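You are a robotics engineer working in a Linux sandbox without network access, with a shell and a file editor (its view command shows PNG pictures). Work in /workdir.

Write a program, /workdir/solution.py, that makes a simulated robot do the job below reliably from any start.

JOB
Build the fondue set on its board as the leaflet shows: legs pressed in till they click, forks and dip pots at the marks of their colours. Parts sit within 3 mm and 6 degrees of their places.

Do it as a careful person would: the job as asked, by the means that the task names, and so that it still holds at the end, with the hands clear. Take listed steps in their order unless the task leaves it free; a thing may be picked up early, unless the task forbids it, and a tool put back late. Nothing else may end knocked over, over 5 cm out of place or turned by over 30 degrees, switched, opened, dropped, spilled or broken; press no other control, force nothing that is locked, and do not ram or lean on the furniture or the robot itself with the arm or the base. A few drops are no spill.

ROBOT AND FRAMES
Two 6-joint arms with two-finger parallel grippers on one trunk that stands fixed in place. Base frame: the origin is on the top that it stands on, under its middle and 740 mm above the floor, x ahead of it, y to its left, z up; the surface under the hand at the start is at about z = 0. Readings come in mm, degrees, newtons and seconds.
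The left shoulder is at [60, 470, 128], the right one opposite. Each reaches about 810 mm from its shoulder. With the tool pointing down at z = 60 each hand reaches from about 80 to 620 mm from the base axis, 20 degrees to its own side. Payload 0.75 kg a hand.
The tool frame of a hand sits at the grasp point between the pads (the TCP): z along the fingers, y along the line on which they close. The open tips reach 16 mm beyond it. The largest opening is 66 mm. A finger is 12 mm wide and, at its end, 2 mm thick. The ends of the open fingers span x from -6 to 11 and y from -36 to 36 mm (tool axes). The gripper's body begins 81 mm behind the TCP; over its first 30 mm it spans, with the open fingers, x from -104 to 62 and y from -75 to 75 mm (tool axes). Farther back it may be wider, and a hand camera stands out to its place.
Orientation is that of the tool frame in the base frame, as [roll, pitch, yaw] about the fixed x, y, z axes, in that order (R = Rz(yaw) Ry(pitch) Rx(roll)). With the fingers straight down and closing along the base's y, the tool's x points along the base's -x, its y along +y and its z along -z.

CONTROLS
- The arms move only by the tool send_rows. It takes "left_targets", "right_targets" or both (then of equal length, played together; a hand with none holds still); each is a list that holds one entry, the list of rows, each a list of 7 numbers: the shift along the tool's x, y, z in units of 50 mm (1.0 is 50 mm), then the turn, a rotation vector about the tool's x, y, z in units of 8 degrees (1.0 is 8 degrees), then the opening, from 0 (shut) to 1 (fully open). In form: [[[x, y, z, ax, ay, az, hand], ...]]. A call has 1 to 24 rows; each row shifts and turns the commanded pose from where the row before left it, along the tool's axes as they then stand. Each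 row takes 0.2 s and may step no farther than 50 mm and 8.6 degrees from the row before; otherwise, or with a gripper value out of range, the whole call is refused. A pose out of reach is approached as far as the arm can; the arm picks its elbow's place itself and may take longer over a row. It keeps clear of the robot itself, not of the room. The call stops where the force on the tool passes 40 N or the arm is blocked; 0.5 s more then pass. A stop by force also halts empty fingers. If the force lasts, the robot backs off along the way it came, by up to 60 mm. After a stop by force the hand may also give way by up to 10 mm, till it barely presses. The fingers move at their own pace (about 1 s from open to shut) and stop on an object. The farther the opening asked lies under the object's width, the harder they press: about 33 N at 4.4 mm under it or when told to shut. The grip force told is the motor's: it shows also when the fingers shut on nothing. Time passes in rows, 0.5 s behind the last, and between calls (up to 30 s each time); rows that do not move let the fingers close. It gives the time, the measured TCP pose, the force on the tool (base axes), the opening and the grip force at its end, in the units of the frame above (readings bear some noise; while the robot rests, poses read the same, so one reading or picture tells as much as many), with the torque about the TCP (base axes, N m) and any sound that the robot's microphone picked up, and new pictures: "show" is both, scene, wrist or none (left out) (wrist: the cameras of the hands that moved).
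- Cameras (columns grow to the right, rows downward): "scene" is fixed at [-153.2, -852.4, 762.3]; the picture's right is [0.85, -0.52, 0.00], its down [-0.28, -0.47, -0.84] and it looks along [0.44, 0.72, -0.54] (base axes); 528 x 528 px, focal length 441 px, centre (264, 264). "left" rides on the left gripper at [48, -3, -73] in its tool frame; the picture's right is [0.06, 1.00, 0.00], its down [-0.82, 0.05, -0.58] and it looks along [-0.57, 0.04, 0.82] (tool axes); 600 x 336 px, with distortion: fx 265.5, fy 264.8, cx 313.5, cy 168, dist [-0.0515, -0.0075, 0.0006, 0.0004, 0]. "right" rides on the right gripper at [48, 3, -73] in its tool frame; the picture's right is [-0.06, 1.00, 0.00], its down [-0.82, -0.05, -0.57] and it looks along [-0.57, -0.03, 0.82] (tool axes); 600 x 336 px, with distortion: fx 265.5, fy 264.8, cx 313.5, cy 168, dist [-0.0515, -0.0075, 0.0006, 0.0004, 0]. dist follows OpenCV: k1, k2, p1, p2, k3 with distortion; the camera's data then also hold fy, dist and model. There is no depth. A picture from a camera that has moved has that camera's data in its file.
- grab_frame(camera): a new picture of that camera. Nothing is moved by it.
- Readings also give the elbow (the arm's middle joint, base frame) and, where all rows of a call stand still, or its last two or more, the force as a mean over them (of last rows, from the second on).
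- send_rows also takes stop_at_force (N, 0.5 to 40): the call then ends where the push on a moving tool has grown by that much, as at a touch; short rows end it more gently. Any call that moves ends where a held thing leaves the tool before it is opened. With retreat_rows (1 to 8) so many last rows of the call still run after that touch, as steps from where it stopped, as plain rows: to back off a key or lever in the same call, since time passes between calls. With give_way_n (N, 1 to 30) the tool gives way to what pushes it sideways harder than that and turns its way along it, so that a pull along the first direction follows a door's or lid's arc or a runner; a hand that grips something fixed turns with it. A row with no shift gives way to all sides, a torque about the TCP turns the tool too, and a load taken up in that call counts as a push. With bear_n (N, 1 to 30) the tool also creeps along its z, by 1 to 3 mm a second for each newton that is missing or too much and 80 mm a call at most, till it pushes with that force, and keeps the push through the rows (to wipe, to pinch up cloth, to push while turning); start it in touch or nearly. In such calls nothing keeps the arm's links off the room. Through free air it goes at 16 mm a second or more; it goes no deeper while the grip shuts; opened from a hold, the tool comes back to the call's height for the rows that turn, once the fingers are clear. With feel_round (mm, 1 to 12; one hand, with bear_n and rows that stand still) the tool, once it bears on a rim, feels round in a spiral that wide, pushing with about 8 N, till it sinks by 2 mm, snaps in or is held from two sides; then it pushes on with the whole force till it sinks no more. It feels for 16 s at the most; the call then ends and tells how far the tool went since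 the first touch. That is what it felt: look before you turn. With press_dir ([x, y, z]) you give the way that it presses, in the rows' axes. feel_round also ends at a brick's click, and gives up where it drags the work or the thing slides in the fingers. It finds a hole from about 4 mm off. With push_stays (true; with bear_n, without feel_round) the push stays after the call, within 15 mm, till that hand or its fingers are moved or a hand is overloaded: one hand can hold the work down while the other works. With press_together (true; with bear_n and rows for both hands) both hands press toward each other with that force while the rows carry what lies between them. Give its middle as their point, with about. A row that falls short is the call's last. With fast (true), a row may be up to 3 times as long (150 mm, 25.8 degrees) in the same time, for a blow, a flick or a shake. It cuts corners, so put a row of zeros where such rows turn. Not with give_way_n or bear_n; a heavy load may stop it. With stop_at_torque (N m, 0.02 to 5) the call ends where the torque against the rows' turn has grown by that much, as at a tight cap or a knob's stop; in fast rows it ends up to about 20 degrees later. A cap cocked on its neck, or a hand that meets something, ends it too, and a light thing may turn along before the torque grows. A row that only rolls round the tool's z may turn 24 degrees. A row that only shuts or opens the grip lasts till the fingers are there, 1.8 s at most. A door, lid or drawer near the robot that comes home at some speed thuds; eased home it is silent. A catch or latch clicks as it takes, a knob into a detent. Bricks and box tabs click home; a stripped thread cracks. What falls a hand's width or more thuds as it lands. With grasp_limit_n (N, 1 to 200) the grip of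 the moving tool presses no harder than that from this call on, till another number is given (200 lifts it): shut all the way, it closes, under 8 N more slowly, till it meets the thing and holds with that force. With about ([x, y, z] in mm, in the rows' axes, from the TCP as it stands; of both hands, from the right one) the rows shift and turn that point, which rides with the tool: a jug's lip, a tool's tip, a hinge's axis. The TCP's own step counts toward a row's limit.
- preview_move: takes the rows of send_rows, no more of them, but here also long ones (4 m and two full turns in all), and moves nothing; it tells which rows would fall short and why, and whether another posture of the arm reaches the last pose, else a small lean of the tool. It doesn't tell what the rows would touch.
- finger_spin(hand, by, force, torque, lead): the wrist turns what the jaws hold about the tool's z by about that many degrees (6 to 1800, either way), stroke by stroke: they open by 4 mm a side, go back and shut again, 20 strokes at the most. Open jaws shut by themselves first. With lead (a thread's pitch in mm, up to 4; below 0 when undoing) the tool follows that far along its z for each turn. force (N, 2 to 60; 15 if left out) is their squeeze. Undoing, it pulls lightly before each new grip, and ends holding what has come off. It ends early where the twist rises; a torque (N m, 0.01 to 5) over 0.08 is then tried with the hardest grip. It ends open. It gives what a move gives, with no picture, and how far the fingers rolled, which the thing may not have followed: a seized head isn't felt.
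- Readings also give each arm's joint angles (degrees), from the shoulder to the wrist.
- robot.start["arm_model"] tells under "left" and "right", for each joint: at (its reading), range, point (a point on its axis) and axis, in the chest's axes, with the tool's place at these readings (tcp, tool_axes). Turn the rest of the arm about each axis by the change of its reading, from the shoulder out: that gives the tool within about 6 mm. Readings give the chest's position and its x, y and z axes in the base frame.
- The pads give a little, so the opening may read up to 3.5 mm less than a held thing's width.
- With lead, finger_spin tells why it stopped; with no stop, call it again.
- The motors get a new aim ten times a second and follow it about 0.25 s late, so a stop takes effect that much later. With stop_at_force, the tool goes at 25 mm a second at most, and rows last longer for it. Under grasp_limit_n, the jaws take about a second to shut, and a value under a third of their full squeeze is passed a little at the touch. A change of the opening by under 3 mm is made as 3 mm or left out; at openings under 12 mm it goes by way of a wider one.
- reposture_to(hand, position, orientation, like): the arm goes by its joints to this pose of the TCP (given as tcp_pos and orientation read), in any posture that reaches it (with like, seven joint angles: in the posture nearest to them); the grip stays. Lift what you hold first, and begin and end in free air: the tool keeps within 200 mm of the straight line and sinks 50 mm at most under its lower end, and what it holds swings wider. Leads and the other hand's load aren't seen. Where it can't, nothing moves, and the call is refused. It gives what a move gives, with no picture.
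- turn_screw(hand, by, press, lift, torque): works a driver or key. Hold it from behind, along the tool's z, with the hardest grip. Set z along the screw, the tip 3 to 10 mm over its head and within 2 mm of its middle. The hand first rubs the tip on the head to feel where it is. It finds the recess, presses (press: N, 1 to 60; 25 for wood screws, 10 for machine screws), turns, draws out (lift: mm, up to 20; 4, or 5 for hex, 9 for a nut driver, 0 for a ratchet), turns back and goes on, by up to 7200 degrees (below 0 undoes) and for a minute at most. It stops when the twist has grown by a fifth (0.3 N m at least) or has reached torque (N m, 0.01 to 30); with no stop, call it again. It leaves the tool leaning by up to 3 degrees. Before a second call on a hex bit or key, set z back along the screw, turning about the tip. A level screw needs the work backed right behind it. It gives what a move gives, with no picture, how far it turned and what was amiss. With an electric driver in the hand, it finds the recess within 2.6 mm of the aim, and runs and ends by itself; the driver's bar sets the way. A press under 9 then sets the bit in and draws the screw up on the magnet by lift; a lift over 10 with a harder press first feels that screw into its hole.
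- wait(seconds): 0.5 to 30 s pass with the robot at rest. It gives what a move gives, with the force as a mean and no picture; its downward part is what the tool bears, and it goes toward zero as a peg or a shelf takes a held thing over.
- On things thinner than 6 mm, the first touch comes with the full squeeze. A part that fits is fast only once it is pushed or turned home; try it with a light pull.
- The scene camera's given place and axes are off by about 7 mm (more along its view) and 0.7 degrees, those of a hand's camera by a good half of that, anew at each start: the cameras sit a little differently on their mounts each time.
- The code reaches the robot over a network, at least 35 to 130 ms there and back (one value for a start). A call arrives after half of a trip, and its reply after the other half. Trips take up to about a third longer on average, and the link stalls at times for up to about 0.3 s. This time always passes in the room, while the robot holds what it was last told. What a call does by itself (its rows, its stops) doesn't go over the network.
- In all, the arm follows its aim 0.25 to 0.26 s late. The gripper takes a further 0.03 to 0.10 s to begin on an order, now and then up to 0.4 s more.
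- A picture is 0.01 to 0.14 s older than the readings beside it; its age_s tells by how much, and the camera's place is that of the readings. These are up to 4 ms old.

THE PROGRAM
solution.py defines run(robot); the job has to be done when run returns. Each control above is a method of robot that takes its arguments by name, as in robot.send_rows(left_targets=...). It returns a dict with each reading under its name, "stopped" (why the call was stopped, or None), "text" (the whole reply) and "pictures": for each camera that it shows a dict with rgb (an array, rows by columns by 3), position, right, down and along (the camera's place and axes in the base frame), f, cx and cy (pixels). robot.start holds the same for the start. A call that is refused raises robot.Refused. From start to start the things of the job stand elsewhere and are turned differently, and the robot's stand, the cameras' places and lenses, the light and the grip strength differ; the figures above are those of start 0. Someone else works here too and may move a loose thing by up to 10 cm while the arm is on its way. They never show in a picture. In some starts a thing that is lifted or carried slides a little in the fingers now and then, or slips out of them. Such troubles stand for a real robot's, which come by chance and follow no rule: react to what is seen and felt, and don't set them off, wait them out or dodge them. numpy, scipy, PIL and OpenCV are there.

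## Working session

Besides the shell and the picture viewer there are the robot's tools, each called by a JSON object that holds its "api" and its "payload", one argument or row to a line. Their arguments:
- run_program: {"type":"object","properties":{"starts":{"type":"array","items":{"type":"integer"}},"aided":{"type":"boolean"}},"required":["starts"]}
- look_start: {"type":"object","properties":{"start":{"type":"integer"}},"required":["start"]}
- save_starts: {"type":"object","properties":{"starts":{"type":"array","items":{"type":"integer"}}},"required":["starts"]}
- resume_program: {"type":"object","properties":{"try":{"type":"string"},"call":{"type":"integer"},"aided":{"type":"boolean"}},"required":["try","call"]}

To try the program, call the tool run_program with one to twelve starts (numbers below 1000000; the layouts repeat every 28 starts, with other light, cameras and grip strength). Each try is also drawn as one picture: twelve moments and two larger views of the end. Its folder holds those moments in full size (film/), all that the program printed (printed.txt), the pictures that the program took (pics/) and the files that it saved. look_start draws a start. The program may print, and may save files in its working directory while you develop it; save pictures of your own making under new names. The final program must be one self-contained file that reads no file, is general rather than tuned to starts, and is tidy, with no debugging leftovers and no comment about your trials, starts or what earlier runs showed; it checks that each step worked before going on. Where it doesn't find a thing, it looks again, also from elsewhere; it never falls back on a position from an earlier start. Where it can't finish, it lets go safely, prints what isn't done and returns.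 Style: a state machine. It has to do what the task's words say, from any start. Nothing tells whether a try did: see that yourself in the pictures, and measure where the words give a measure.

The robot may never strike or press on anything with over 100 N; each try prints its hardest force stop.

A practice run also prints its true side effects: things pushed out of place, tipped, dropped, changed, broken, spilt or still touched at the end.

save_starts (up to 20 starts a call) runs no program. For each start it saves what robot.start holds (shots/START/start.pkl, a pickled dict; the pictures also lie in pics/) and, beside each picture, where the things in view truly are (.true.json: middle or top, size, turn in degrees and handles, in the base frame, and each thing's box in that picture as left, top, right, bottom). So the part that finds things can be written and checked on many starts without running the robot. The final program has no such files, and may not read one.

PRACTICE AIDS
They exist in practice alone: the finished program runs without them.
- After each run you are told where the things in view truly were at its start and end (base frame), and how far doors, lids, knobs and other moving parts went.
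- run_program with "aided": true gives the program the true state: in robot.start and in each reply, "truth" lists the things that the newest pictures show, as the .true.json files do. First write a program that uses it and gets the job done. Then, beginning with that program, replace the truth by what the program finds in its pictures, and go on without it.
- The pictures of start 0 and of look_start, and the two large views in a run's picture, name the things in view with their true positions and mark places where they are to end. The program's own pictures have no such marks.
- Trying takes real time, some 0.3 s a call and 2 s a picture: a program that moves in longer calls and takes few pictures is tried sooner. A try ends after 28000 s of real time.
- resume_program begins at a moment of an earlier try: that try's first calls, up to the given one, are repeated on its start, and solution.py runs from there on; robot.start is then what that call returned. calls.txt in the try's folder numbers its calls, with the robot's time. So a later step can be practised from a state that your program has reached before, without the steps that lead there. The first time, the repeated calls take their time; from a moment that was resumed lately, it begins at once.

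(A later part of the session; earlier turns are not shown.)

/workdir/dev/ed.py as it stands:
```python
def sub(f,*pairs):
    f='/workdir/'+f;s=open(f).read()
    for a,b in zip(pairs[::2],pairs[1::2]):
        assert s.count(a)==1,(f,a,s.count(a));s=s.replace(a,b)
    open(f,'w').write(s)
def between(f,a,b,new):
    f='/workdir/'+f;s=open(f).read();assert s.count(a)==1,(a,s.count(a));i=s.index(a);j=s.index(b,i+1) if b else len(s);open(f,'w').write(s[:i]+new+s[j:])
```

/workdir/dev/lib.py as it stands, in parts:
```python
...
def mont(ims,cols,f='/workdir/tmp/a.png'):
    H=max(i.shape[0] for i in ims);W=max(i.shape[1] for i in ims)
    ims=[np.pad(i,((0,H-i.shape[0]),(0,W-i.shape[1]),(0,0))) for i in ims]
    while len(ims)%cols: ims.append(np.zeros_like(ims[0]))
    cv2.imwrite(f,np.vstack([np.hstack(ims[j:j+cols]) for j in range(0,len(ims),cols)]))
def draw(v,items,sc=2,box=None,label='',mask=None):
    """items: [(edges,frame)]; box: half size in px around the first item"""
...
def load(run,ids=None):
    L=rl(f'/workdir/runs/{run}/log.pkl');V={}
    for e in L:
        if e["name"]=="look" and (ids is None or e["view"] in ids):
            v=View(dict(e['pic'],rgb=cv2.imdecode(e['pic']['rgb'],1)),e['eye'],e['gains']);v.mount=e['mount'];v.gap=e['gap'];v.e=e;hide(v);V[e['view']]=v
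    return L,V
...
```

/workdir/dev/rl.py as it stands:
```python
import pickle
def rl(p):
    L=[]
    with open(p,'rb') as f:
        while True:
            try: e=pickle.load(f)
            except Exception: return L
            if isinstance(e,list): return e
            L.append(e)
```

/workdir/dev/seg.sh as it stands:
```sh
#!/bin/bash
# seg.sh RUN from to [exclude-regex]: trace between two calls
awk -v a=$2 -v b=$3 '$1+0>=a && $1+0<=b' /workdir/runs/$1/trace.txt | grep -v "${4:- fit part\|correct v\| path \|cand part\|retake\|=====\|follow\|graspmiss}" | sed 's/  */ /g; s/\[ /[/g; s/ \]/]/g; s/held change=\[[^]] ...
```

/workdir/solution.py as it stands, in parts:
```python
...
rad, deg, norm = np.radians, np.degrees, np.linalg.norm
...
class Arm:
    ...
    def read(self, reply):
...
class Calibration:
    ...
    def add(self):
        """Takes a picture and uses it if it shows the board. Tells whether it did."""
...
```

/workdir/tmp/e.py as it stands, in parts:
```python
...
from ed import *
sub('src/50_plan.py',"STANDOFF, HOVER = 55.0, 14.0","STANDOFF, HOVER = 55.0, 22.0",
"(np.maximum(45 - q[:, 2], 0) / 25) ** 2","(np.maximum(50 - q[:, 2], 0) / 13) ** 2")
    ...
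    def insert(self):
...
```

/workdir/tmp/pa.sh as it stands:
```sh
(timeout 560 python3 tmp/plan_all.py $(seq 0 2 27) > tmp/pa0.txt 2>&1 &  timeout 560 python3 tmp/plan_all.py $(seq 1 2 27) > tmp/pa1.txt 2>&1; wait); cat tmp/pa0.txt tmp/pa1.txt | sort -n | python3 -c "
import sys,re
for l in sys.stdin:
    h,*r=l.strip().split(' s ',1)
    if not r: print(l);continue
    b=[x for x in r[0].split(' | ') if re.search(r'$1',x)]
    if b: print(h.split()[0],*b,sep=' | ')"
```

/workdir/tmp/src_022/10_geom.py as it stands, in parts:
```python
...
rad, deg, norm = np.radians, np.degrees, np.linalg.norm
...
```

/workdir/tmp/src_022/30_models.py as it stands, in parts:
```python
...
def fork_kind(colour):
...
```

```bash
cd /workdir; export OMP_NUM_THREADS=1 OPENBLAS_NUM_THREADS=1; sed -i "s/sub('\([0-9]\)/sub('src\/\1/" tmp/e1.py; python3 tmp/e1.py; grep -n "look_from(" src/*.py; bash tmp/pa.sh 'X|NOP|\(s[4-9]|\(s\d\d|\d:[6-9]$|:\d\d'; cat src/20_vision.py
```

```text
4 | le1 L36:6 | le3 L36:9
7 | le3 L36:9
18 | snr L15:6


# ---------------------------------------------------------------- pictures

TABLE_RGB = np.array([112.0, 128.0, 142.0])

# A pixel has a tone where every row (r, g, b, constant) gives more than zero.
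TONES = {
    "table": [(-1.09, 0, 1, 0), (1.55, 0, -1, 0), (-.47, 1, -.47, 0), (.55, -1, .55, 0), (0, 1, 0, -70)],
    "red": [(1, -1.7, 0, -5), (0, 1, -.62, 6), (0, -.62, 1, 14)],
    "yellow": [(0, 1, -2, -5), (-.62, 1, 0, 0), (1, -1, 0, 0)],
    "green": [(-1.25, 1, 0, -6), (0, 1, -1.15, -6)],
    "blue": [(0, -1.3, 1, -5), (-1.05, 1, 0, 0)],
    "purple": [(0, -1.3, 1, -5), (1, -1.05, 0, -3)],
    "white": [(0, 0, 1, -125), (-.78, 0, 1, 0), (1, 0, -1, 4)],
    "cream": [(0, 0, 1, -60), (-.58, 0, 1, 0), (1, 0, -1, 0)],
    "brass": [(0, 1, -2.2, 0), (-.52, 1, 0, 0), (1, -1.1, 0, -10)],
    "black": [(0, -1, 0, 120), (-.72, 0, 1, 3), (1, 0, -.93, 2), (.58, -1, .58, 3)],
    "wood": [(1, -1.15, 0, 0), (-.58, 1, 0, 0), (0, 1, -1.2, 0), (0, -.42, 1, 0)],
}

# The mix of r, g and b that falls off outwards across an edge; None takes any change.
CONTRASTS = {
    "red": (.7, -.7, -.2), "yellow": (0, .6, -.8), "green": (-.7, .7, 0), "blue": (-.7, 0, .7),
    "purple": (0, -.8, .6), "white": (0, 0, 1), "dark": (-.6, -.6, -.3), "warm": (.7, 0, -.7),
    "brass": (.3, .3, -.9), "bright": (.6, .6, .3),
}


class View:
    """One picture, balanced on the table's colour, with the pose of its camera."""

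    def __init__(self, picture, eye, gains):
        self.eye = eye
        self.focal = np.array([picture["f"], picture.get("fy", picture["f"])])
        self.centre = np.array([picture["cx"], picture["cy"]])
        self.lens = picture.get("dist", np.zeros(5))
        rgb = cv2.GaussianBlur(np.asarray(picture["rgb"], np.float32), (0, 0), 0.7)
        self.gains = balance(rgb, gains)
        self.rgb = rgb * self.gains.astype(np.float32)
        self.hidden = np.zeros(rgb.shape[:2], np.uint8)
        self.tones = {}

    def project(self, points):
        local = (np.asarray(points, float) - self.eye[:3, 3]) @ self.eye[:3, :3]
        depth = np.maximum(local[..., 2], 1e-3)
        x, y = np.clip(local[..., 0] / depth, -50, 50), np.clip(local[..., 1] / depth, -50, 50)
        r2 = np.minimum(x * x + y * y, 2.5)
        k1, k2, p1, p2, k3 = self.lens
        scale = 1 + r2 * (k1 + r2 * (k2 + r2 * k3)) + 2 * (p1 * y + p2 * x) * (r2 < 2.5)
        return np.stack([x * scale + p2 * r2, y * scale + p1 * r2], -1) * self.focal + self.centre

    def depth(self, points):
        return (np.asarray(points, float) - self.eye[:3, 3]) @ self.eye[:3, 2]

    def tone(self, name):
        if name not in self.tones:
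            rows = np.array(TONES[name], np.float32)
            plain = ((self.rgb @ rows[:, :3].T + rows[:, 3]).min(-1) > 0).astype(np.uint8)
            self.tones[name] = cv2.dilate(plain, np.ones((3, 3), np.uint8))
        return self.tones[name]

    def cover(self, hulls, margin=3):
        """A mask of the pixels that lie behind the fingers or in any of the convex hulls."""
        mask = np.zeros_like(self.hidden)
        for hull in hulls:
            ahead = hull[self.depth(hull) > 10]
            if len(ahead) > 2:
                cv2.fillConvexPoly(mask, cv2.convexHull(self.project(ahead).round().astype(np.int32)), 1)
        return cv2.dilate(mask, np.ones((2 * margin + 1,) * 2, np.uint8)) | self.hidden


def sample(image, pixels, outside=0):
    pixels = pixels.astype(np.float32)
    return cv2.remap(image, pixels[..., 0], pixels[..., 1], cv2.INTER_LINEAR, borderValue=outside)


def balance(rgb, gains):
    """Channel gains that give the table its usual colour; the old ones if too little of it shows."""
    red, green, blue = np.moveaxis(rgb[::3, ::3], -1, 0) + 1
    table = ((blue > 1.08 * red) & (blue < 1.65 * red) & (green > 55)
             & (abs(green / np.sqrt(red * blue) - 1.02) < 0.06))
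    if table.mean() < 0.08:
        return gains
    return TABLE_RGB / np.median(rgb[::3, ::3][table], 0)


# ---------------------------------------------------------------- fitting outlines to pictures

@dataclass
class Edge:
    """A piece of outline. `shape` gives its points, tangents and outward directions for an eye."""
    shape: object
    contrast: str = None
    frame: np.ndarray = field(default_factory=pose)

    def trace(self, eye):
        points, along, out = self.shape(apply(inverse(self.frame), eye))
        return apply(self.frame, points), along @ self.frame[:3, :3].T, out @ self.frame[:3, :3].T


def rim(radius, z, contrast=None, side=0, hollow=False):
    """A level circle; `side` keeps only its arc that is far from (+1) or near to (-1) the eye."""
    out = polar(np.linspace(0, 2 * np.pi, int(np.clip(2.2 * radius, 24, 140)), endpoint=False))
    points = z * EZ + radius * out

    def shape(eye):
        rays = points - eye
        keep = side * (rays * out).sum(1) >= 0.05 * abs(side) * norm(rays, axis=1)
        return points[keep], np.cross(EZ, out)[keep], (-out if hollow else out)[keep]
    return Edge(shape, contrast)


def flanks(r0, z0, r1, z1, contrast=None):
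    """The two straight outlines of an upright cone."""
    share = np.linspace(0, 1, int(np.clip((z1 - z0) / 2.5, 3, 20)))

    def shape(eye):
        cosine = (r0 + (eye[2] - z0) * (r1 - r0) / (z1 - z0)) / max(norm(eye[:2]), 1e-6)
        if abs(cosine) > 0.9:
            return np.zeros((3, 0, 3))
        out = np.repeat(polar(np.arctan2(eye[1], eye[0]) + np.arccos(cosine) * np.array([1, -1])), len(share), 0)
        along = (r1 - r0) * out + (z1 - z0) * EZ
        return z0 * EZ + r0 * out + np.tile(share, 2)[:, None] * along, along / (z1 - z0), out
    return Edge(shape, contrast)


def border(start, end, out, contrast=None):
    """A straight edge; `out` points away from the face that it bounds."""
    along = np.subtract(end, start)
    points = np.linspace(start, end, int(np.clip(norm(along) / 4, 6, 24)))
    return Edge(lambda eye: (points, 0 * points + along / norm(along), 0 * points + out), contrast)


def carried(items, frame):
    """Copies of edges or solids, taken along by a frame."""
    return [replace(item, frame=frame @ item.frame) for item in items]


@dataclass
class Fit:
    frame: np.ndarray
    covariance: np.ndarray
    shown: int      # how many points of the outline should be in view
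    matched: int
    score: float

    @property
    def share(self):
        return self.matched / max(self.shown, 1)

    @property
    def good(self):
        return self.matched >= 18 and self.share > 0.45


def find_edges(view, mask, edges, frame, window, floor):
    """Looks across the expected outline. Gives the model points that the picture should show,
    their normals in the picture, the pixels found and whether each was found at all."""
    traces = [edge.trace(apply(inverse(frame), view.eye[:3, 3])) for edge in edges]
    points, along, out = (np.vstack([trace[k] for trace in traces]) for k in range(3))
    if not len(points):
        return points, np.zeros((0, 2)), np.zeros((0, 2)), np.zeros(0, bool)
    mix = np.repeat([CONTRASTS.get(edge.contrast, (0, 0, 0)) for edge in edges], [len(t[0]) for t in traces], 0)
    pixels = view.project(apply(frame, points))
    tangent = view.project(apply(frame, points + 0.1 * along)) - pixels
    normal = tangent[:, ::-1] * (1, -1) / (norm(tangent, axis=1)[:, None] + 1e-9)
    normal *= np.sign(((view.project(apply(frame, points + 0.1 * out)) - pixels) * normal).sum(1))[:, None]
    steps = np.arange(-window - 1.5, window + 1.6, 0.5)
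    grid = pixels[:, None] + normal[:, None] * steps[:, None]
    colours = sample(view.rgb, grid)
    change = colours[:, :-4] - colours[:, 4:]
    strength = np.where(mix.any(1)[:, None], (change * mix[:, None]).sum(-1), norm(change, axis=-1))
    blocked = sample(mask, grid, 1) > 0
    blocked = blocked[:, :-4] | blocked[:, 4:]
    before, middle, after = strength[:, :-2], strength[:, 1:-1], strength[:, 2:]
    peaks = (middle > before) & (middle >= after) & (middle > 9) & ~blocked[:, 1:-1]
    offsets = steps[3:-3] + 0.25 * (before - after) / np.minimum(before - 2 * middle + after, -1e-6)
    best = np.where(peaks, np.sqrt(abs(middle)) / (1 + (offsets / window) ** 2), 0).argmax(1)
    rows = np.arange(len(points))
    world = apply(frame, points)
    shown = ~blocked[:, blocked.shape[1] // 2] & (view.depth(world) > 30) & (world[:, 2] > floor)
    found = pixels + normal * offsets[rows, best][:, None]
    return points[shown], normal[shown], found[shown], peaks[rows, best][shown]


def fit_outline(sights, guess, prior, pivot=None, windows=(9, 6, 4, 2.5, 2), floor=-np.inf):
    """The pose that best matches the (view, mask, edges) sights, given a Gaussian prior on its
    twist about the pivot. What lies under the floor is taken as hidden."""
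    pivot = pose(guess[:3, 3] if pivot is None else pivot)
    anchor, twist, weight = inverse(pivot) @ guess, np.zeros(6), np.linalg.inv(prior)
    for window in windows:
        seen = [(sight[0], *find_edges(*sight, nudged(pivot, twist) @ anchor, window, floor)) for sight in sights]
        for _ in range(4):
            moved = nudged(pivot, twist)
            misses, slopes = [], []
            for view, points, normal, found, hit in seen:
                world = apply(moved @ anchor, points[hit])
                across = ((view.project(world + np.vstack([0 * EX, 0.01 * np.eye(3)])[:, None]) - found[hit])
                          * normal[hit]).sum(-1)
                slope = (across[1:] - across[0]).T / 0.01
                misses.append(across[0])
                slopes.append(np.hstack([slope, np.cross(world - moved[:3, 3], slope)]))
            miss, slope = np.concatenate(misses), np.vstack(slopes)
            trust = 1 / (1 + (miss / (0.3 * window)) ** 2) ** 2 / max(0.25 * window, 0.7) ** 2
            information = weight + slope.T @ (slope * trust[:, None])
            twist = twist - np.linalg.solve(information, weight @ twist + slope.T @ (miss * trust))
    return Fit(nudged(pivot, twist) @ anchor, np.linalg.inv(information), sum(len(entry[1]) for entry in seen),
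               int((abs(miss) < 1.2).sum()), np.exp(-miss ** 2 / 2).sum())


# ---------------------------------------------------------------- searching by colours

@dataclass
class Sign:
    """Points of a thing that show a tone or, if it isn't `wanted`, don't."""
    points: np.ndarray
    tone: str
    wanted: bool = True


def circles(z, *radii, count=10):
    return np.vstack([z * EZ + polar(2 * np.pi * (np.arange(count) + k / 2) / count, radius)
                      for k, radius in enumerate(radii)])


def places_around(centre, reach, step, yaws=(0,)):
    """Rows of x, y and yaw on a grid."""
    axes = [middle + np.arange(-half, half + step / 2, step) for middle, half in zip(centre, np.ones(2) * reach)]
    return np.stack(np.meshgrid(*axes, yaws), -1).reshape(-1, 3)


def agreement(sign, sights, places, z=0.0):
    """For each place, the share of the sign's visible points that look as they should."""
    cos, sin = np.cos(places[:, 2:]), np.sin(places[:, 2:])
    x, y, height = sign.points.T
    points = np.stack([places[:, :1] + cos * x - sin * y, places[:, 1:2] + sin * x + cos * y, 0 * cos + height + z], -1)
    right, shown = np.zeros((2, len(places)))
    for view, mask in sights:
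        column, row = np.moveaxis(view.project(points).round().astype(int), -1, 0)
        visible = (column >= 0) & (column < mask.shape[1]) & (row >= 0) & (row < mask.shape[0])
        column, row = column * visible, row * visible
        weight = visible * (mask[row, column] == 0) * np.minimum(1, (350 / np.maximum(view.depth(points), 1)) ** 2)
        right += (weight * (view.tone(sign.tone)[row, column] == sign.wanted)).mean(1)
        shown += weight.mean(1)
    return right / np.maximum(shown, 0.3)


def best_places(signs, sights, places, z=0.0, count=1, apart=30):
    """The (score, frame) pairs of the places where all signs hold best."""
    score = np.ones(len(places))
    for sign in signs:
        batches = np.array_split(places, len(places) // 4000 + 1)
        score *= 0.1 + 0.9 * np.concatenate([agreement(sign, sights, batch, z) for batch in batches])
        keep = np.argsort(-score)[:max(3000, len(score) // 12)]
        score, places = score[keep], places[keep]
    found = []
    while len(places) and len(found) < count:
        near = norm(places[:, :2] - places[0, :2], axis=1) < apart
        peak = near & (score >= 0.9 * score[0]) & (abs(wrap(places[:, 2] - places[0, 2])) < 0.3)
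        yaw = places[0, 2] + wrap(places[peak, 2] - places[0, 2]).mean()
        found.append((score[0] ** (1 / len(signs)), upright(*places[peak, :2].mean(0), z, yaw)))
        score, places = score[~near], places[~near]
    return found
```

```bash
cd /workdir; python3 - <<'E'
import re
def rd(fs):
    d={}
    for f in fs:
        for l in open(f):
            h,r=l.strip().split(' s ',1);d[int(h.split()[0])]=r.split(' | ')
    return d
a=rd(['tmp/pa0_old.txt','tmp/pa1_old.txt']);b=rd(['tmp/pa0.txt','tmp/pa1.txt'])
for k in sorted(a):
    o=[(x,y) for x,y in zip(a[k],b[k]) if x!=y]
    if o: print(k,o)
E
```

```text
0 [('bur L5:2', 'bur L5:3'), ('yet R5:2', 'yet R15:3')]
1 [('pot R0:6@[-34,-155,22]L0:0', 'pot R0:6@[-34,-155,22]L0:0(s1)'), ('blt R5:1(s0)', 'blt R5:1'), ('yet R5:2', 'yet R5:3'), ('puk L5:0(s0)', 'puk L5:0')]
2 [('pot R0:6@[-34,-155,22]L0:0', 'pot R0:6@[34,-155,22]L0:0'), ('lid R5:6@[-200,-80,0]L5:0', 'lid R5:6@[-34,-155,22]L5:0')]
3 [('yet R5:2', 'yet R5:3')]
4 [('bur L5:8@[-200,80,0]R5:2', 'bur L5:9@[-50,155,130](s0)R5:3'), ('snr L5:8@[-200,80,0]R5:2', 'snr L5:9@[-50,155,130]R5:3'), ('le1 L36:5', 'le1 L36:6'), ('le3 L36:9(s1)', 'le3 L36:9'), ('trg R20:1', 'trg R20:2'), ('yek L13:0', 'yek L13:1')]
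5 [('pot R0:6@[-200,-200,0]L0:0', 'pot R0:6@[-34,-155,22]L0:0'), ('lid R5:6@[-200,-240,0]L5:0', 'lid R5:6@[-34,-155,22]L5:0'), ('puk L5:0', 'puk L5:1')]
6 [('trg R20:2', 'trg R20:3'), ('yet R5:2', 'yet R15:3'), ('whk L21:2', 'whk L21:3'), ('grk L21:2(s0)', 'grk L21:3(s0)')]
8 [('le3 L30:3', 'le3 L30:3(s1)'), ('lid R15:6@[-200,-40,0]L5:0', 'lid R15:7@[-200,-40,0]L5:0'), ('whk L5:0(s1)', 'whk L5:0(s0)')]
9 [('trg L10:0', 'trg L10:1')]
10 [('le3 L30:3(s0)', 'le3 L30:4(s0)'), ('trg L10:0', 'trg L10:1'), ('yet R5:2', 'yet R5:3')]
11 [('lid R35:2', 'lid R35:3')]
12 [('snr L15:6(s1)', 'snr L15:6(s0)'), ('le3 L30:3(s0)', 'le3 L30:3'), ('trg L10:0', 'trg L10:1')]
13 [('bur L5:3', 'bur L5:4'), ('le2 L30:2', 'le2 L30:3'), ('trg L10:0', 'trg L10:1'), ('yet R5:2', 'yet R5:3')]
14 [('pot R0:6@[34,-155,22]L0:0(s1)', 'pot R0:6@[34,-155,22]L0:0'), ('yet R15:2', 'yet R15:3')]
15 [('le2 L30:2', 'le2 L30:3'), ('pot R0:6@[-34,-155,22]L0:0(s1)', 'pot R0:6@[-34,-155,22]L0:0'), ('yet R5:2', 'yet R5:3')]
16 [('le2 L30:2', 'le2 L30:3'), ('trg L10:0', 'trg L10:1')]
17 [('bur L5:2', 'bur L5:3'), ('le3 L30:3', 'le3 L30:4'), ('trg L10:0', 'trg L10:1'), ('yet R5:2', 'yet R5:3')]
18 [('le2 L30:2', 'le2 L30:3'), ('yet R5:2', 'yet R15:3')]
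19 [('le2 L30:2', 'le2 L30:3'), ('pot R0:6@[-240,-240,0]L0:0', 'pot R0:7@[-200,0,0]L0:0'), ('yet R5:2', 'yet R15:3')]
21 [('snr L5:8@[-160,280,0]R5:2', 'snr L5:9@[-160,280,0]R5:2'), ('le1 L36:9@[50,175,119]R10:0', 'le1 L36:9@[50,175,119]R10:0(s1)')]
22 [('le2 L30:2', 'le2 L30:3'), ('le3 L30:3', 'le3 L30:4'), ('lid R35:1', 'lid R35:2')]
23 [('le2 L30:2', 'le2 L30:3'), ('puk L5:0(s0)', 'puk L5:1(s0)')]
24 [('le3 L30:3', 'le3 L30:3(s1)'), ('pot R0:6@[34,-155,22]L0:0(s1)', 'pot R0:6@[34,-155,22]L0:0'), ('lid R15:6@[-200,-40,0]L5:0', 'lid R15:6@[34,-155,22]L5:0(s0)'), ('yet R15:2', 'yet R15:3')]
25 [('le3 L30:3', 'le3 L30:4'), ('yet R15:2', 'yet R15:3'), ('grt R5:1', 'grt R5:1(s0)')]
26 [('le3 L30:4', 'le3 L20:4'), ('lid R5:6@[-200,-80,0]L5:0', 'lid R5:6@[-34,-155,22]L5:0'), ('yet R5:2', 'yet R5:3')]
27 [('snr L5:2', 'snr L5:3'), ('trg L0:0(s1)', 'trg L0:1(s1)'), ('yet R5:2', 'yet R5:3(s1)')]
```

```bash
cd /workdir; export OMP_NUM_THREADS=1 OPENBLAS_NUM_THREADS=1; cat > tmp/e1.py <<'E'
import sys;sys.path.insert(0,'dev')
from ed import *
sub('src/50_plan.py','''        awkward = ((q[:, 0] / 110) ** 6 + (np.maximum(50 - q[:, 2], 0) / 13) ** 2 + (q[:, 3] / 70) ** 2
                   + (q[:, 5] / 170) ** 4 + (np.maximum(120 - wrist_radius(angles[good].T), 0) / 40) ** 2)
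''','''        awkward = ((q[:, 0] / 115) ** 8 + (np.maximum(50 - q[:, 2], 0) / 13) ** 2 + (q[:, 3] / 70) ** 2
                   + (q[:, 5] / 170) ** 4)
''')
E
python3 tmp/e1.py; bash tmp/pa.sh 'X|NOP|\(s[4-9]|\(s\d\d|\d:[6-9]$|:\d\d'; python3 - <<'E'
import re
def rd(fs):
    d={}
    for f in fs:
        for l in open(f):
            h,r=l.strip().split(' s ',1);d[int(h.split()[0])]=re.sub(r'\(s[01]\)','',r).split(' | ')
    return d
a=rd(['tmp/pa0_old.txt','tmp/pa1_old.txt']);b=rd(['tmp/pa0.txt','tmp/pa1.txt'])
for k in sorted(a):
    o=[(x,y) for x,y in zip(a[k],b[k]) if x!=y]
    if o: print(k,o)
E
python3 - <<'E'
import sys;sys.path.insert(0,'/workdir/dev')
from lib import *
q=[]
for r in sorted(glob.glob('/workdir/runs/022_*')):
    q+=[(abs(deg(e['at'][0])).round(),r[-2:],e['call'],deg(e['at']-e['q']).round(1)[0]) for e in rl(r+'/log.pkl') if e['name']=='follow' and r[-2:]!='69']
print(sorted(q)[::-1][:12])
E
```

```text
7 | le3 L36:9
18 | snr L15:6
2 [('pot R0:6@[-34,-155,22]L0:0', 'pot R0:6@[34,-155,22]L0:0'), ('lid R5:6@[-200,-80,0]L5:0', 'lid R5:6@[-34,-155,22]L5:0')]
4 [('trg R20:1', 'trg R20:2')]
5 [('pot R0:6@[-200,-200,0]L0:0', 'pot R0:6@[-34,-155,22]L0:0'), ('lid R5:6@[-200,-240,0]L5:0', 'lid R5:6@[-34,-155,22]L5:0')]
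6 [('yet R5:2', 'yet R15:3')]
8 [('lid R15:6@[-200,-40,0]L5:0', 'lid R15:7@[-200,-40,0]L5:0')]
9 [('trg L10:0', 'trg L10:1')]
10 [('trg L10:0', 'trg L10:1')]
12 [('trg L10:0', 'trg L10:1')]
13 [('le2 L30:2', 'le2 L30:3'), ('trg L10:0', 'trg L10:1')]
14 [('yet R15:2', 'yet R15:3')]
15 [('le2 L30:2', 'le2 L30:3')]
16 [('trg L10:0', 'trg L10:1')]
17 [('trg L10:0', 'trg L10:1')]
18 [('yet R5:2', 'yet R15:3')]
19 [('le2 L30:2', 'le2 L30:3'), ('pot R0:6@[-240,-240,0]L0:0', 'pot R0:6@[-200,0,0]L0:0')]
22 [('le2 L30:2', 'le2 L30:3'), ('le3 L30:3', 'le3 L30:4')]
23 [('le2 L30:2', 'le2 L30:3')]
24 [('lid R15:6@[-200,-40,0]L5:0', 'lid R15:6@[34,-155,22]L5:0'), ('yet R15:2', 'yet R15:3')]
25 [('yet R15:2', 'yet R15:3')]
26 [('lid R5:6@[-200,-80,0]L5:0', 'lid R5:6@[-34,-155,22]L5:0')]
[(np.float64(103.0), '61', 15, np.float64(-0.2)), (np.float64(102.0), '62', 40, np.float64(0.1)), (np.float64(102.0), '57', 15, np.float64(0.1)), (np.float64(100.0), '64', 16, np.float64(0.1)), (np.float64(98.0), '67', 15, np.float64(0.2)), (np.float64(98.0), '63', 39, np.float64(-0.0)), (np.float64(97.0), '62', 483, np.float64(-0.1)), (np.float64(97.0), '62', 479, np.float64(0.0)), (np.float64(97.0), '62', 478, np.float64(-0.0)), (np.float64(96.0), '65', 15, np.float64(-0.4)), (np.float64(96.0), '62', 476, np.float64(-0.1)), (np.float64(96.0), '62', 474, np.float64(0.2))]
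```

```bash
cd /workdir; export OMP_NUM_THREADS=1 OPENBLAS_NUM_THREADS=1; cat > tmp/e1.py <<'E'
import sys;sys.path.insert(0,'dev')
from ed import *
sub('src/50_plan.py','''        awkward = ((q[:, 0] / 115) ** 8 + (np.maximum(50 - q[:, 2], 0) / 13) ** 2 + (q[:, 3] / 70) ** 2
                   + (q[:, 5] / 170) ** 4)
''','''        awkward = ((np.maximum(abs(q[:, 0]) - 105, 0) / 12) ** 2 + (np.maximum(50 - q[:, 2], 0) / 13) ** 2
                   + (q[:, 3] / 70) ** 2 + (q[:, 5] / 170) ** 4)
''')
E
python3 tmp/e1.py; cat dev/build.py; python3 dev/build.py dev resume runs/022_start69 283 SEARCH
```

```text
"""build.py final | dev [extra.py] [resume RUNDIR CALL [STATE]]"""
import sys,glob,re,pickle,base64
from rl import rl
src=''.join(open(f).read() for f in sorted(glob.glob('/workdir/src/*.py')));a=sys.argv[1:]
if a[0]=='final': src=''.join(l for l in src.splitlines(True) if not l.rstrip().endswith('#D'))
else:
    src+=open('/workdir/dev/trace.py').read()
    for x in a[1:]:
        if x.endswith('.py'): src+='\n'+open(x).read()
    if 'resume' in a:
        i=a.index('resume');L=rl(a[i+1]+'/log.pkl');c=int(a[i+2])
        es=[e for e in L if e['name']=='state' and e['call']==c and (len(a)<=i+3 or e['state']==a[i+3])];e=es[0]
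        pic={s:dict(position=[0,0,0],right=[1,0,0],down=[0,1,0],along=[0,0,1]) for s in ('left','right')}
        src+=f"\nRESUME=({e['state']!r},{base64.b64encode(e['snap']).decode()!r},{c},{pic})\n";print('resume at',e['state'],e['part'],c)
compile(src,'solution.py','exec');open('/workdir/solution.py','w').write(src);print(len(src.splitlines()),'lines')
resume at SEARCH trivet ring 283
1896 lines
```

{"api": "resume_program", "payload": {
  "try": "022_start69",
  "call": 283,
  "aided": true
}}

```text
start 69: the program ran to its end; ended at 1109 s after 385 calls; force stops 0; side effects: none; picture: runs/023_start69/film.png
truly, at the start (base frame, mm): red fondue fork middle [367.0, 466.0, 106.0], turned -112.0 degrees; yellow fondue fork middle [428.0, 485.0, 106.0], turned -112.0 degrees; green fondue fork middle [413.0, 447.0, 106.0], turned -112.0 degrees; blue fondue fork middle [335.0, 522.0, 106.0], turned -112.0 degrees; white fondue fork middle [320.0, 485.0, 106.0], turned -112.0 degrees; purple fondue fork middle [382.0, 503.0, 106.0], turned -112.0 degrees; trivet ring middle [138.0, 258.0, 21.0], turned -97.0 degrees; spirit burner middle [379.0, 222.0, 18.0], turned 160.0 degrees; brass snuffer middle [563.0, 294.0, 12.0], turned -153.0 degrees; fondue pot middle [254.0, -527.0, 32.0], turned 113.0 degrees; fondue pot lid middle [499.0, -473.0, 20.0], turned -89.0 degrees; green dip pot middle [342.0, -358.0, 19.0], turned 29.0 degrees; yellow dip pot middle [74.0, -290.0, 19.0], turned -151.0 degrees; blue dip pot middle [195.0, -321.0, 19.0], turned 25.0 degrees; burner stand leg middle [295.0, 447.0, 53.0], turned -112.0 degrees; burner stand leg middle [350.0, 425.0, 53.0], turned -112.0 degrees
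truly, at the end (base frame, mm): red fondue fork middle [220.0, 125.0, 109.0], turned -178.0 degrees; yellow fondue fork middle [270.0, 125.0, 109.0], turned 167.0 degrees; green fondue fork middle [319.0, 124.0, 109.0], turned 105.0 degrees; blue fondue fork middle [221.0, 84.0, 109.0], turned -149.0 degrees; white fondue fork middle [271.0, 84.0, 109.0], turned 136.0 degrees; purple fondue fork middle [320.0, 84.0, 109.0], turned 106.0 degrees; trivet ring middle [270.0, -50.0, 96.0], turned -90.0 degrees; spirit burner middle [271.0, -49.0, 29.0], turned 133.0 degrees; brass snuffer middle [270.0, -50.0, 52.0], turned 160.0 degrees; fondue pot middle [299.0, -52.0, 124.0], turned -91.0 degrees; fondue pot lid middle [270.0, -51.0, 168.0], turned -29.0 degrees; green dip pot middle [202.0, -204.0, 30.0], turned 30.0 degrees; yellow dip pot middle [270.0, -204.0, 30.0], turned 179.0 degrees; blue dip pot middle [338.0, -205.0, 30.0], turned 51.0 degrees; burner stand leg middle [237.0, 7.0, 56.0], turned -134.0 degrees; burner stand leg middle [237.0, -107.0, 56.0], turned 100.0 degrees
```

```bash
cd /workdir; export OMP_NUM_THREADS=1 OPENBLAS_NUM_THREADS=1; grep "failed\|halt\|Traceback\|jam " runs/023_start69/trace.txt; cat runs/023_start69/printed.txt; python3 - <<'E'
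import sys;sys.path.insert(0,'/workdir/dev')
from lib import *
import collections
D=collections.defaultdict(list)
for r in sorted(glob.glob('/workdir/runs/02[23]_*')):
    for e in rl(r+'/log.pkl'):
        if e['name']=='inspect': f=e['fit'];D[e['part']].append(f"{f['shown']}/{f['share']:.2f}/{norm(e['miss'][:2]):.1f}/{e['miss'][2]:.1f}")
for k,v in D.items(): print(k,*v)
E
python3 dev/build.py final; awk 'length>120{print FILENAME": "FNR": "length}' solution.py; python3 - <<'E'
import ast,re
s=open('/workdir/solution.py').read();t=ast.parse(s)
names=set()
for n in ast.walk(t):
    if isinstance(n,(ast.FunctionDef,ast.ClassDef)): names.add(n.name)
    if isinstance(n,ast.Name) and isinstance(n.ctx,ast.Store): names.add(n.id)
    if isinstance(n,ast.Attribute) and isinstance(n.ctx,ast.Store): names.add(n.attr)
    if isinstance(n,ast.alias): names.add(n.asname or n.name)
    if isinstance(n,ast.arg): names.add(n.arg)
print([n for n in names if len(re.findall(r'\b'+n+r'\b',s))<2])
for f in ast.walk(t):
    if isinstance(f,ast.FunctionDef):
        loads={n.id for n in ast.walk(f) if isinstance(n,ast.Name) and isinstance(n.ctx,ast.Load)}
        st={n.id for n in ast.walk(f) if isinstance(n,ast.Name) and isinstance(n.ctx,ast.Store)}|{a.arg for a in f.args.args}
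        u=st-loads-{'_','self'}
        if u: print(f.name,u)
for k in ('"warm"','"wood"','"table"','"bright"'): print(k,s.count(k))
print([i for i,m in enumerate(s.split('\n')) if s.split('\n')[i:i+3]==['','','']])
E
```

```text
472 803   jam part=purple fork jams=1
561 944   jam part=green fork jams=1
622 1036   jam part=red fork jams=1
628 1044   jam part=red fork jams=2
632 1050   jam part=red fork jams=3
636 1055   jam part=red fork jams=4
640 1061   jam part=red fork jams=5
purple fork 59/0.92/0.8/-0.0 58/0.88/1.1/-0.0 59/1.00/0.1/-0.1 59/1.00/0.5/-0.1 59/0.85/0.9/-0.1 58/1.00/0.2/-0.0 58/0.90/0.4/-0.1 58/1.00/0.6/-0.1
white fork 58/0.95/0.5/0.0 58/0.95/0.6/0.0 59/0.98/0.4/0.0 59/1.00/0.3/0.0 58/0.88/0.6/0.0 58/0.98/0.4/0.0 58/0.91/0.5/0.0 58/0.93/0.7/0.0
blue fork 58/0.72/0.6/0.0 58/0.74/0.1/0.0 39/1.00/0.7/0.0 47/0.98/0.2/0.0 58/0.71/0.5/0.0 58/1.00/0.5/-0.0 58/0.67/0.8/0.0 58/1.00/0.5/-0.0
green fork 59/0.88/0.3/-0.0 59/0.81/0.8/-0.0 59/0.97/0.3/-0.0 59/1.00/0.3/-0.0 59/0.81/0.5/-0.1 58/0.81/0.1/0.0 59/0.83/0.6/-0.1 58/0.74/1.4/-0.0
yellow fork 57/0.72/1.2/-0.0 57/0.74/0.5/-0.0 59/0.93/0.8/-0.0 59/0.95/0.3/-0.0 57/0.77/0.9/-0.0 58/0.76/1.1/-0.0 57/0.75/0.2/-0.0 58/0.45/0.3/-0.0
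red fork 55/0.67/0.6/-0.0 54/0.70/0.7/-0.0 59/0.93/0.5/-0.0 59/0.92/0.5/-0.0 54/0.57/0.9/-0.0 58/0.83/0.5/-0.0 54/0.54/0.4/0.0 58/0.76/0.5/0.0
lid 130/0.95/0.3/0.1 131/0.93/1.5/0.1 130/1.00/0.1/0.3 130/1.00/0.6/0.1 132/0.87/1.0/0.1 144/0.91/0.4/0.0 130/0.84/1.2/0.1 142/0.87/0.4/0.0
blue dip pot 95/0.95/1.4/-0.0 95/0.87/0.8/-0.0 95/0.96/1.4/-0.0 95/0.87/0.5/-0.0 95/0.92/0.5/0.0 94/0.97/1.0/0.0 95/1.00/1.0/0.0 94/0.90/0.5/-0.0
yellow dip pot 95/0.95/1.2/-0.1 96/1.00/0.2/-0.0 96/0.99/1.2/-0.1 96/0.97/0.7/-0.0 96/1.00/0.8/-0.0 96/0.98/1.1/-0.1 96/0.98/1.0/-0.1 96/0.98/0.6/-0.1
green dip pot 96/0.91/0.4/-0.0 96/0.96/0.6/-0.0 74/0.92/1.2/0.1 75/0.87/1.2/0.1 96/0.93/0.6/-0.0 97/0.93/0.6/0.1 96/0.95/0.9/0.0 97/0.93/0.9/0.0
1789 lines
solution.py: 490: 122
solution.py: 955: 121
solution.py: 1120: 123
solution.py: 1224: 121
solution.py: 1255: 123
solution.py: 1263: 126
solution.py: 1365: 121
['press', 'align', 'calibrate', 'verify', 'plan', 'survey', 'choose', 'approach', 'inspect', 'lift', 'carry', 'search', 'release', 'recover']
failed {'reason'}
"warm" 1
"wood" 1
"table" 1
"bright" 2
[139]
```

```bash
cd /workdir; W=150 bash dev/seg.sh 023_start69 606 655 | head -70; grep -c "jam part" runs/022_*/trace.txt
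```

```text
610 l gripping miss=[0.9 -0.8 -1.79] close=[0.03 -0.07 0.41] good=True
612 l held slid=[-0.43 -0.19 -0.08 0.04 -0.06 0.] scores=[10.34 10.34 0.5 0.5] took=False v=139
614 l held slid=[12.49 4.58 -1.46 -2. 5.55 0.73] scores=[9.76 17.75 0.48 0.62] took=True v=140
616 l held slid=[1.91 1.02 -0.34 -0.43 0.86 -0.05] scores=[16.57 19.22 0.62 0.69] took=False v=141
618 l held slid=[-0.96 -1.56 -0.03 0.67 -0.4 0.16] scores=[15.41 15.81 0.59 0.57] took=False v=142
618 l aligned miss=[0. -1.26 110.59]
620 l held slid=[-0.32 -1.65 -0.07 0.71 -0.12 0.19] scores=[15.42 16.07 0.59 0.57] took=False v=143
620 l aligned miss=[-0.32 -0.15 109.96]
622 l held slid=[2.83 -1.38 -0.57 0.6 1.28 -0.11] scores=[11.38 13.27 0.38 0.43] took=False v=144
622 l lowered miss=[0.28 -1.08 98.8]
622 jam part=red fork jams=1
624 l held slid=[2.81 -1.19 -0.54 0.52 1.26 -0.13] scores=[13.4 16.8 0.5 0.61] took=False v=145
624 l aligned miss=[-0.41 -0.88 110.82]
626 l held slid=[-0.11 -1.64 -0.25 0.71 -0.03 -0.] scores=[13.19 15.13 0.5 0.54] took=False v=146
626 l aligned miss=[0.15 -0.1 109.85]
628 l held slid=[3.43 -2.23 -1.02 0.96 1.56 -0.25] scores=[7.86 13.29 0.25 0.46] took=True v=147
628 l lowered miss=[-0.95 1.55 99.38]
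628 jam part=red fork jams=2
630 l held slid=[1.36 0.1 -0.18 -0.04 0.59 0.01] scores=[16.56 16.81 0.64 0.64] took=False v=148
630 l aligned miss=[-0.03 0.35 109.17]
632 l held slid=[2.05 -0.65 -0.56 0.27 0.95 -0.27] scores=[13.37 14.52 0.5 0.56] took=False v=149
632 l lowered miss=[0.27 1.58 99.23]
632 jam part=red fork jams=3
634 l held slid=[3.11 0.19 -0.61 -0.08 1.4 -0.05] scores=[18.87 19.69 0.75 0.79] took=False v=150
634 l aligned miss=[-0.15 -0.36 113.21]
636 l held slid=[-8.38 -2.45 -0.01 1.05 -3.56 0.46] scores=[9.26 20.84 0.36 0.92] took=True v=151
636 l lowered miss=[-2.34 -13.6 101.26]
636 jam part=red fork jams=4
638 l held slid=[0.36 -0.66 -0.17 0.28 0.19 -0.12] scores=[17.67 17.86 0.79 0.79] took=False v=152
638 l aligned miss=[-0.41 -0.08 111.04]
640 l held slid=[2.35 -1.03 -0.83 0.47 1.07 -0.02] scores=[10.65 17.25 0.46 0.75] took=True v=153
640 l lowered miss=[-2.77 -1.63 101.53]
640 jam part=red fork jams=5
642 l held slid=[0.18 -0.34 0.04 0.14 0.11 0.05] scores=[15.65 16.25 0.71 0.71] took=False v=154
642 l aligned miss=[0.04 0.83 108.35]
644 l held slid=[-0.27 -0.09 -0. 0.05 -0.15 0.16] scores=[17.85 17.95 0.79 0.79] took=False v=155
644 l aligned miss=[1.01 -0.95 109.52]
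646 l held slid=[0.13 0.44 0.02 -0.2 0.08 -0.15] scores=[16.64 16.53 0.71 0.71] took=False v=156
646 l aligned miss=[-0.11 -0.5 108.8]
648 l held slid=[-0.14 -1.16 0.12 0.51 -0.08 0.04] scores=[12.1 12.93 0.58 0.58] took=False v=157
648 l lowered miss=[1.74 0.73 89.3]
650 l held slid=[0.45 0.18 -0.19 -0.07 0.18 0.58] scores=[10.27 11.21 0.46 0.48] took=False v=158
650 l aligned miss=[-0.72 0.46 25.69]
652 l held slid=[2.69 0.24 -1.24 -0.12 1.32 0.11] scores=[9.96 11.74 0.46 0.48] took=False v=159
652 l aligned miss=[-1.09 -0.48 24.05]
654 l held slid=[-0.11 0.47 -0.13 -0.21 -0.06 0.72] scores=[9.79 9.96 0.46 0.46] took=False v=160
654 l aligned miss=[0.21 -0.36 23.67]
runs/022_start57/trace.txt:0
runs/022_start61/trace.txt:0
runs/022_start62/trace.txt:1
runs/022_start63/trace.txt:3
runs/022_start64/trace.txt:0
runs/022_start65/trace.txt:0
runs/022_start67/trace.txt:0
runs/022_start69/trace.txt:0
```

```bash
cd /workdir; export OMP_NUM_THREADS=1 OPENBLAS_NUM_THREADS=1; cat dev/pics.py; python3 - <<'E'
import sys;sys.path.insert(0,'/workdir/dev')
from lib import *
ids=[139,140,143,144,151,156]
L,V=load('023_start69',ids);ims=[]
K=fork_kind('red')
for i in ids:
    e=[x for x in L if x['name']=='fit' and x['views']==[i]][-1];v=V[i];v.eye=e['eyes'][0]
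    tip=np.linspace((0,0,0),(0,0,100),11)
    ims.append(draw(v,[(K.edges,e['fit']['frame']),(tip,e['fit']['frame'])],sc=2.4,box=90,label=i))
mont(ims,3)
E
```

```text
"""pics.py cols scale x0,y0,x1,y1(in the upright picture) RUN:view,view ... : crops with the last fit drawn"""
import sys;sys.path.insert(0,'/workdir/dev')
from lib import *
cols=int(sys.argv[1]);sc=float(sys.argv[2]);x0,y0,x1,y1=[int(float(x)*sc) for x in sys.argv[3].split(',')];K={p.name:p.kind for p in parts_in_order()};ims=[]
for a in sys.argv[4:]:
    run,ids=a.split(':');ids=[int(i) for i in ids.split(',')];L,V=load(run,ids)
    for k in ids:
        v=V[k];F=[e for e in L if e['name']=='fit' and k in e['views']];v.rgb=255*(np.clip(v.rgb,0,255)/255)**.75;it=[];lab=f'{run[9:]}:{k}'
        if F and not os.environ.get('RAW'):
            e=F[-1];v.eye=e['eyes'][e['views'].index(k)];it=[(K[e['part']].edges,e['fit']['frame'])];lab+=f" m{e['fit']['matched']} s{e['fit']['share']:.2f}"
        im=draw(v,it,sc)[y0:y1,x0:x1].copy();cv2.putText(im,lab,(3,13),0,.45,(0,255,255),1);ims.append(im)
if os.path.exists('/workdir/tmp/a.png'): os.remove('/workdir/tmp/a.png')
mont(ims,cols)
```

View /workdir/tmp/a.png

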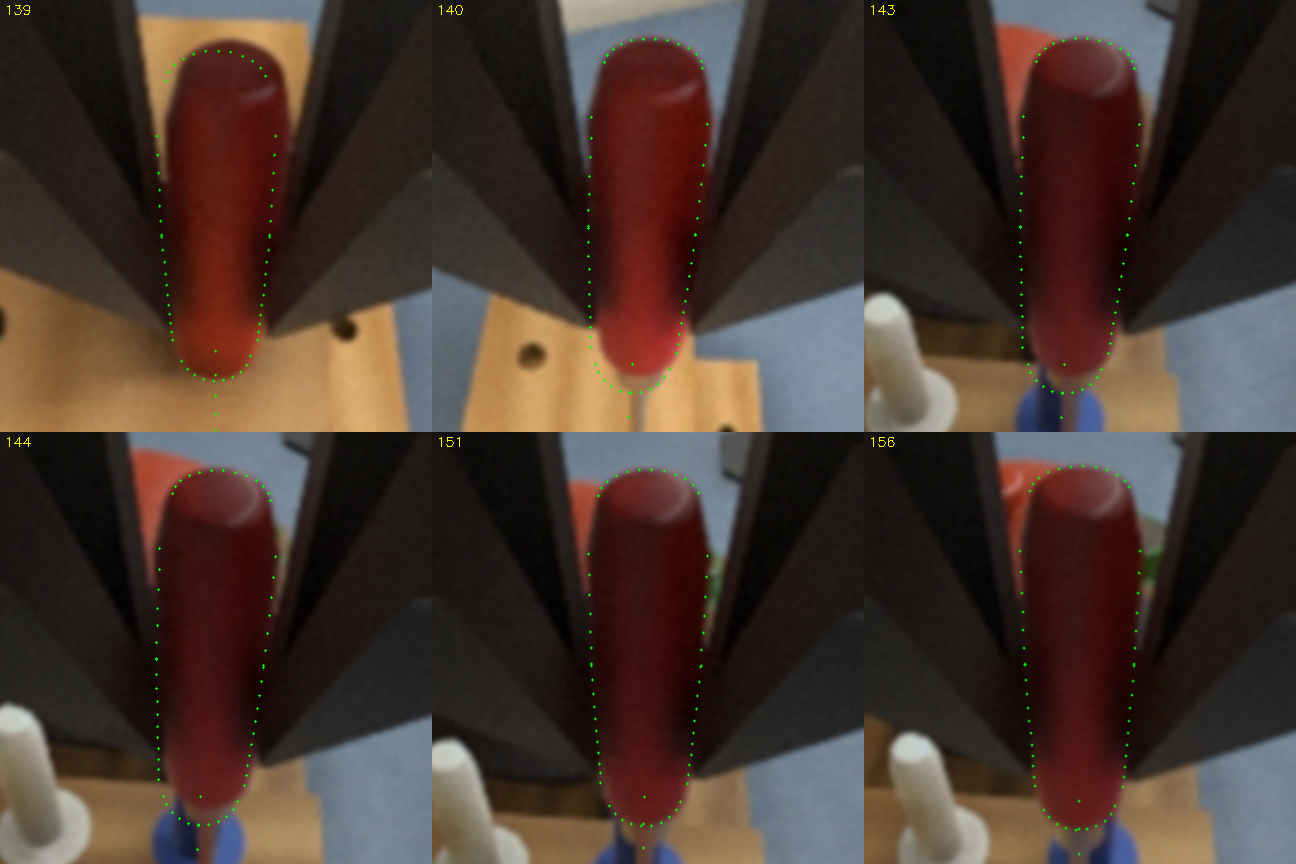

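```bash
cd /workdir; export OMP_NUM_THREADS=1 OPENBLAS_NUM_THREADS=1; python3 - <<'E'
import sys;sys.path.insert(0,'/workdir/dev')
from lib import *
L=rl('runs/023_start69/log.pkl')
for e in L:
    if e['name']=='look' and e['view'] in (139,140,151):
        print([t for t in e['truth'] if 'red fo' in t['name']])
e=[x for x in L if x['name']=='held'][0];print(e.keys())
e=[x for x in L if x['name']=='fit'][0];print(e.keys())
E
ls tmp/*.py | tr '\n' ' '
```

```text
[{'name': 'red fondue fork', 'centre': [365.0, 466.0, 106.0], 'size': [15.0, 15.0, 160.0], 'yaw': -112.0, 'tilt': 1, 'foot_top_z': [26.0, 186.0]}]
[{'name': 'red fondue fork', 'centre': [364.0, 465.0, 230.0], 'size': [15.0, 15.0, 160.0], 'yaw': -112.0, 'tilt': 1, 'foot_top_z': [150.0, 310.0]}]
[{'name': 'red fondue fork', 'centre': [218.0, 118.0, 211.0], 'size': [15.0, 15.0, 160.0], 'yaw': -179.0, 'tilt': 6, 'foot_top_z': [130.0, 291.0]}]
dict_keys(['name', 'call', 't', 'side', 'q', 'aim', 'tool', 'gap', 'way', 'drift', 'mount', 'eye', 'change', 'slid', 'scores', 'took', 'at', 'view'])
dict_keys(['name', 'call', 't', 'side', 'eyes', 'masks', 'part', 'views', 'guess', 'fit'])
tmp/ba.py tmp/ba2.py tmp/ba3.py tmp/ba4.py tmp/ba5.py tmp/ba6.py tmp/cal6.py tmp/e.py tmp/e1.py tmp/f1.py tmp/f2.py tmp/g.py tmp/grip.py tmp/k.py tmp/mont.py tmp/p25.py tmp/plan_all.py tmp/pv.py tmp/rect.py tmp/t.py tmp/top.py tmp/wall.py tmp/wr.py tmp/x2.py tmp/x3.py tmp/z.py # Notes
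```

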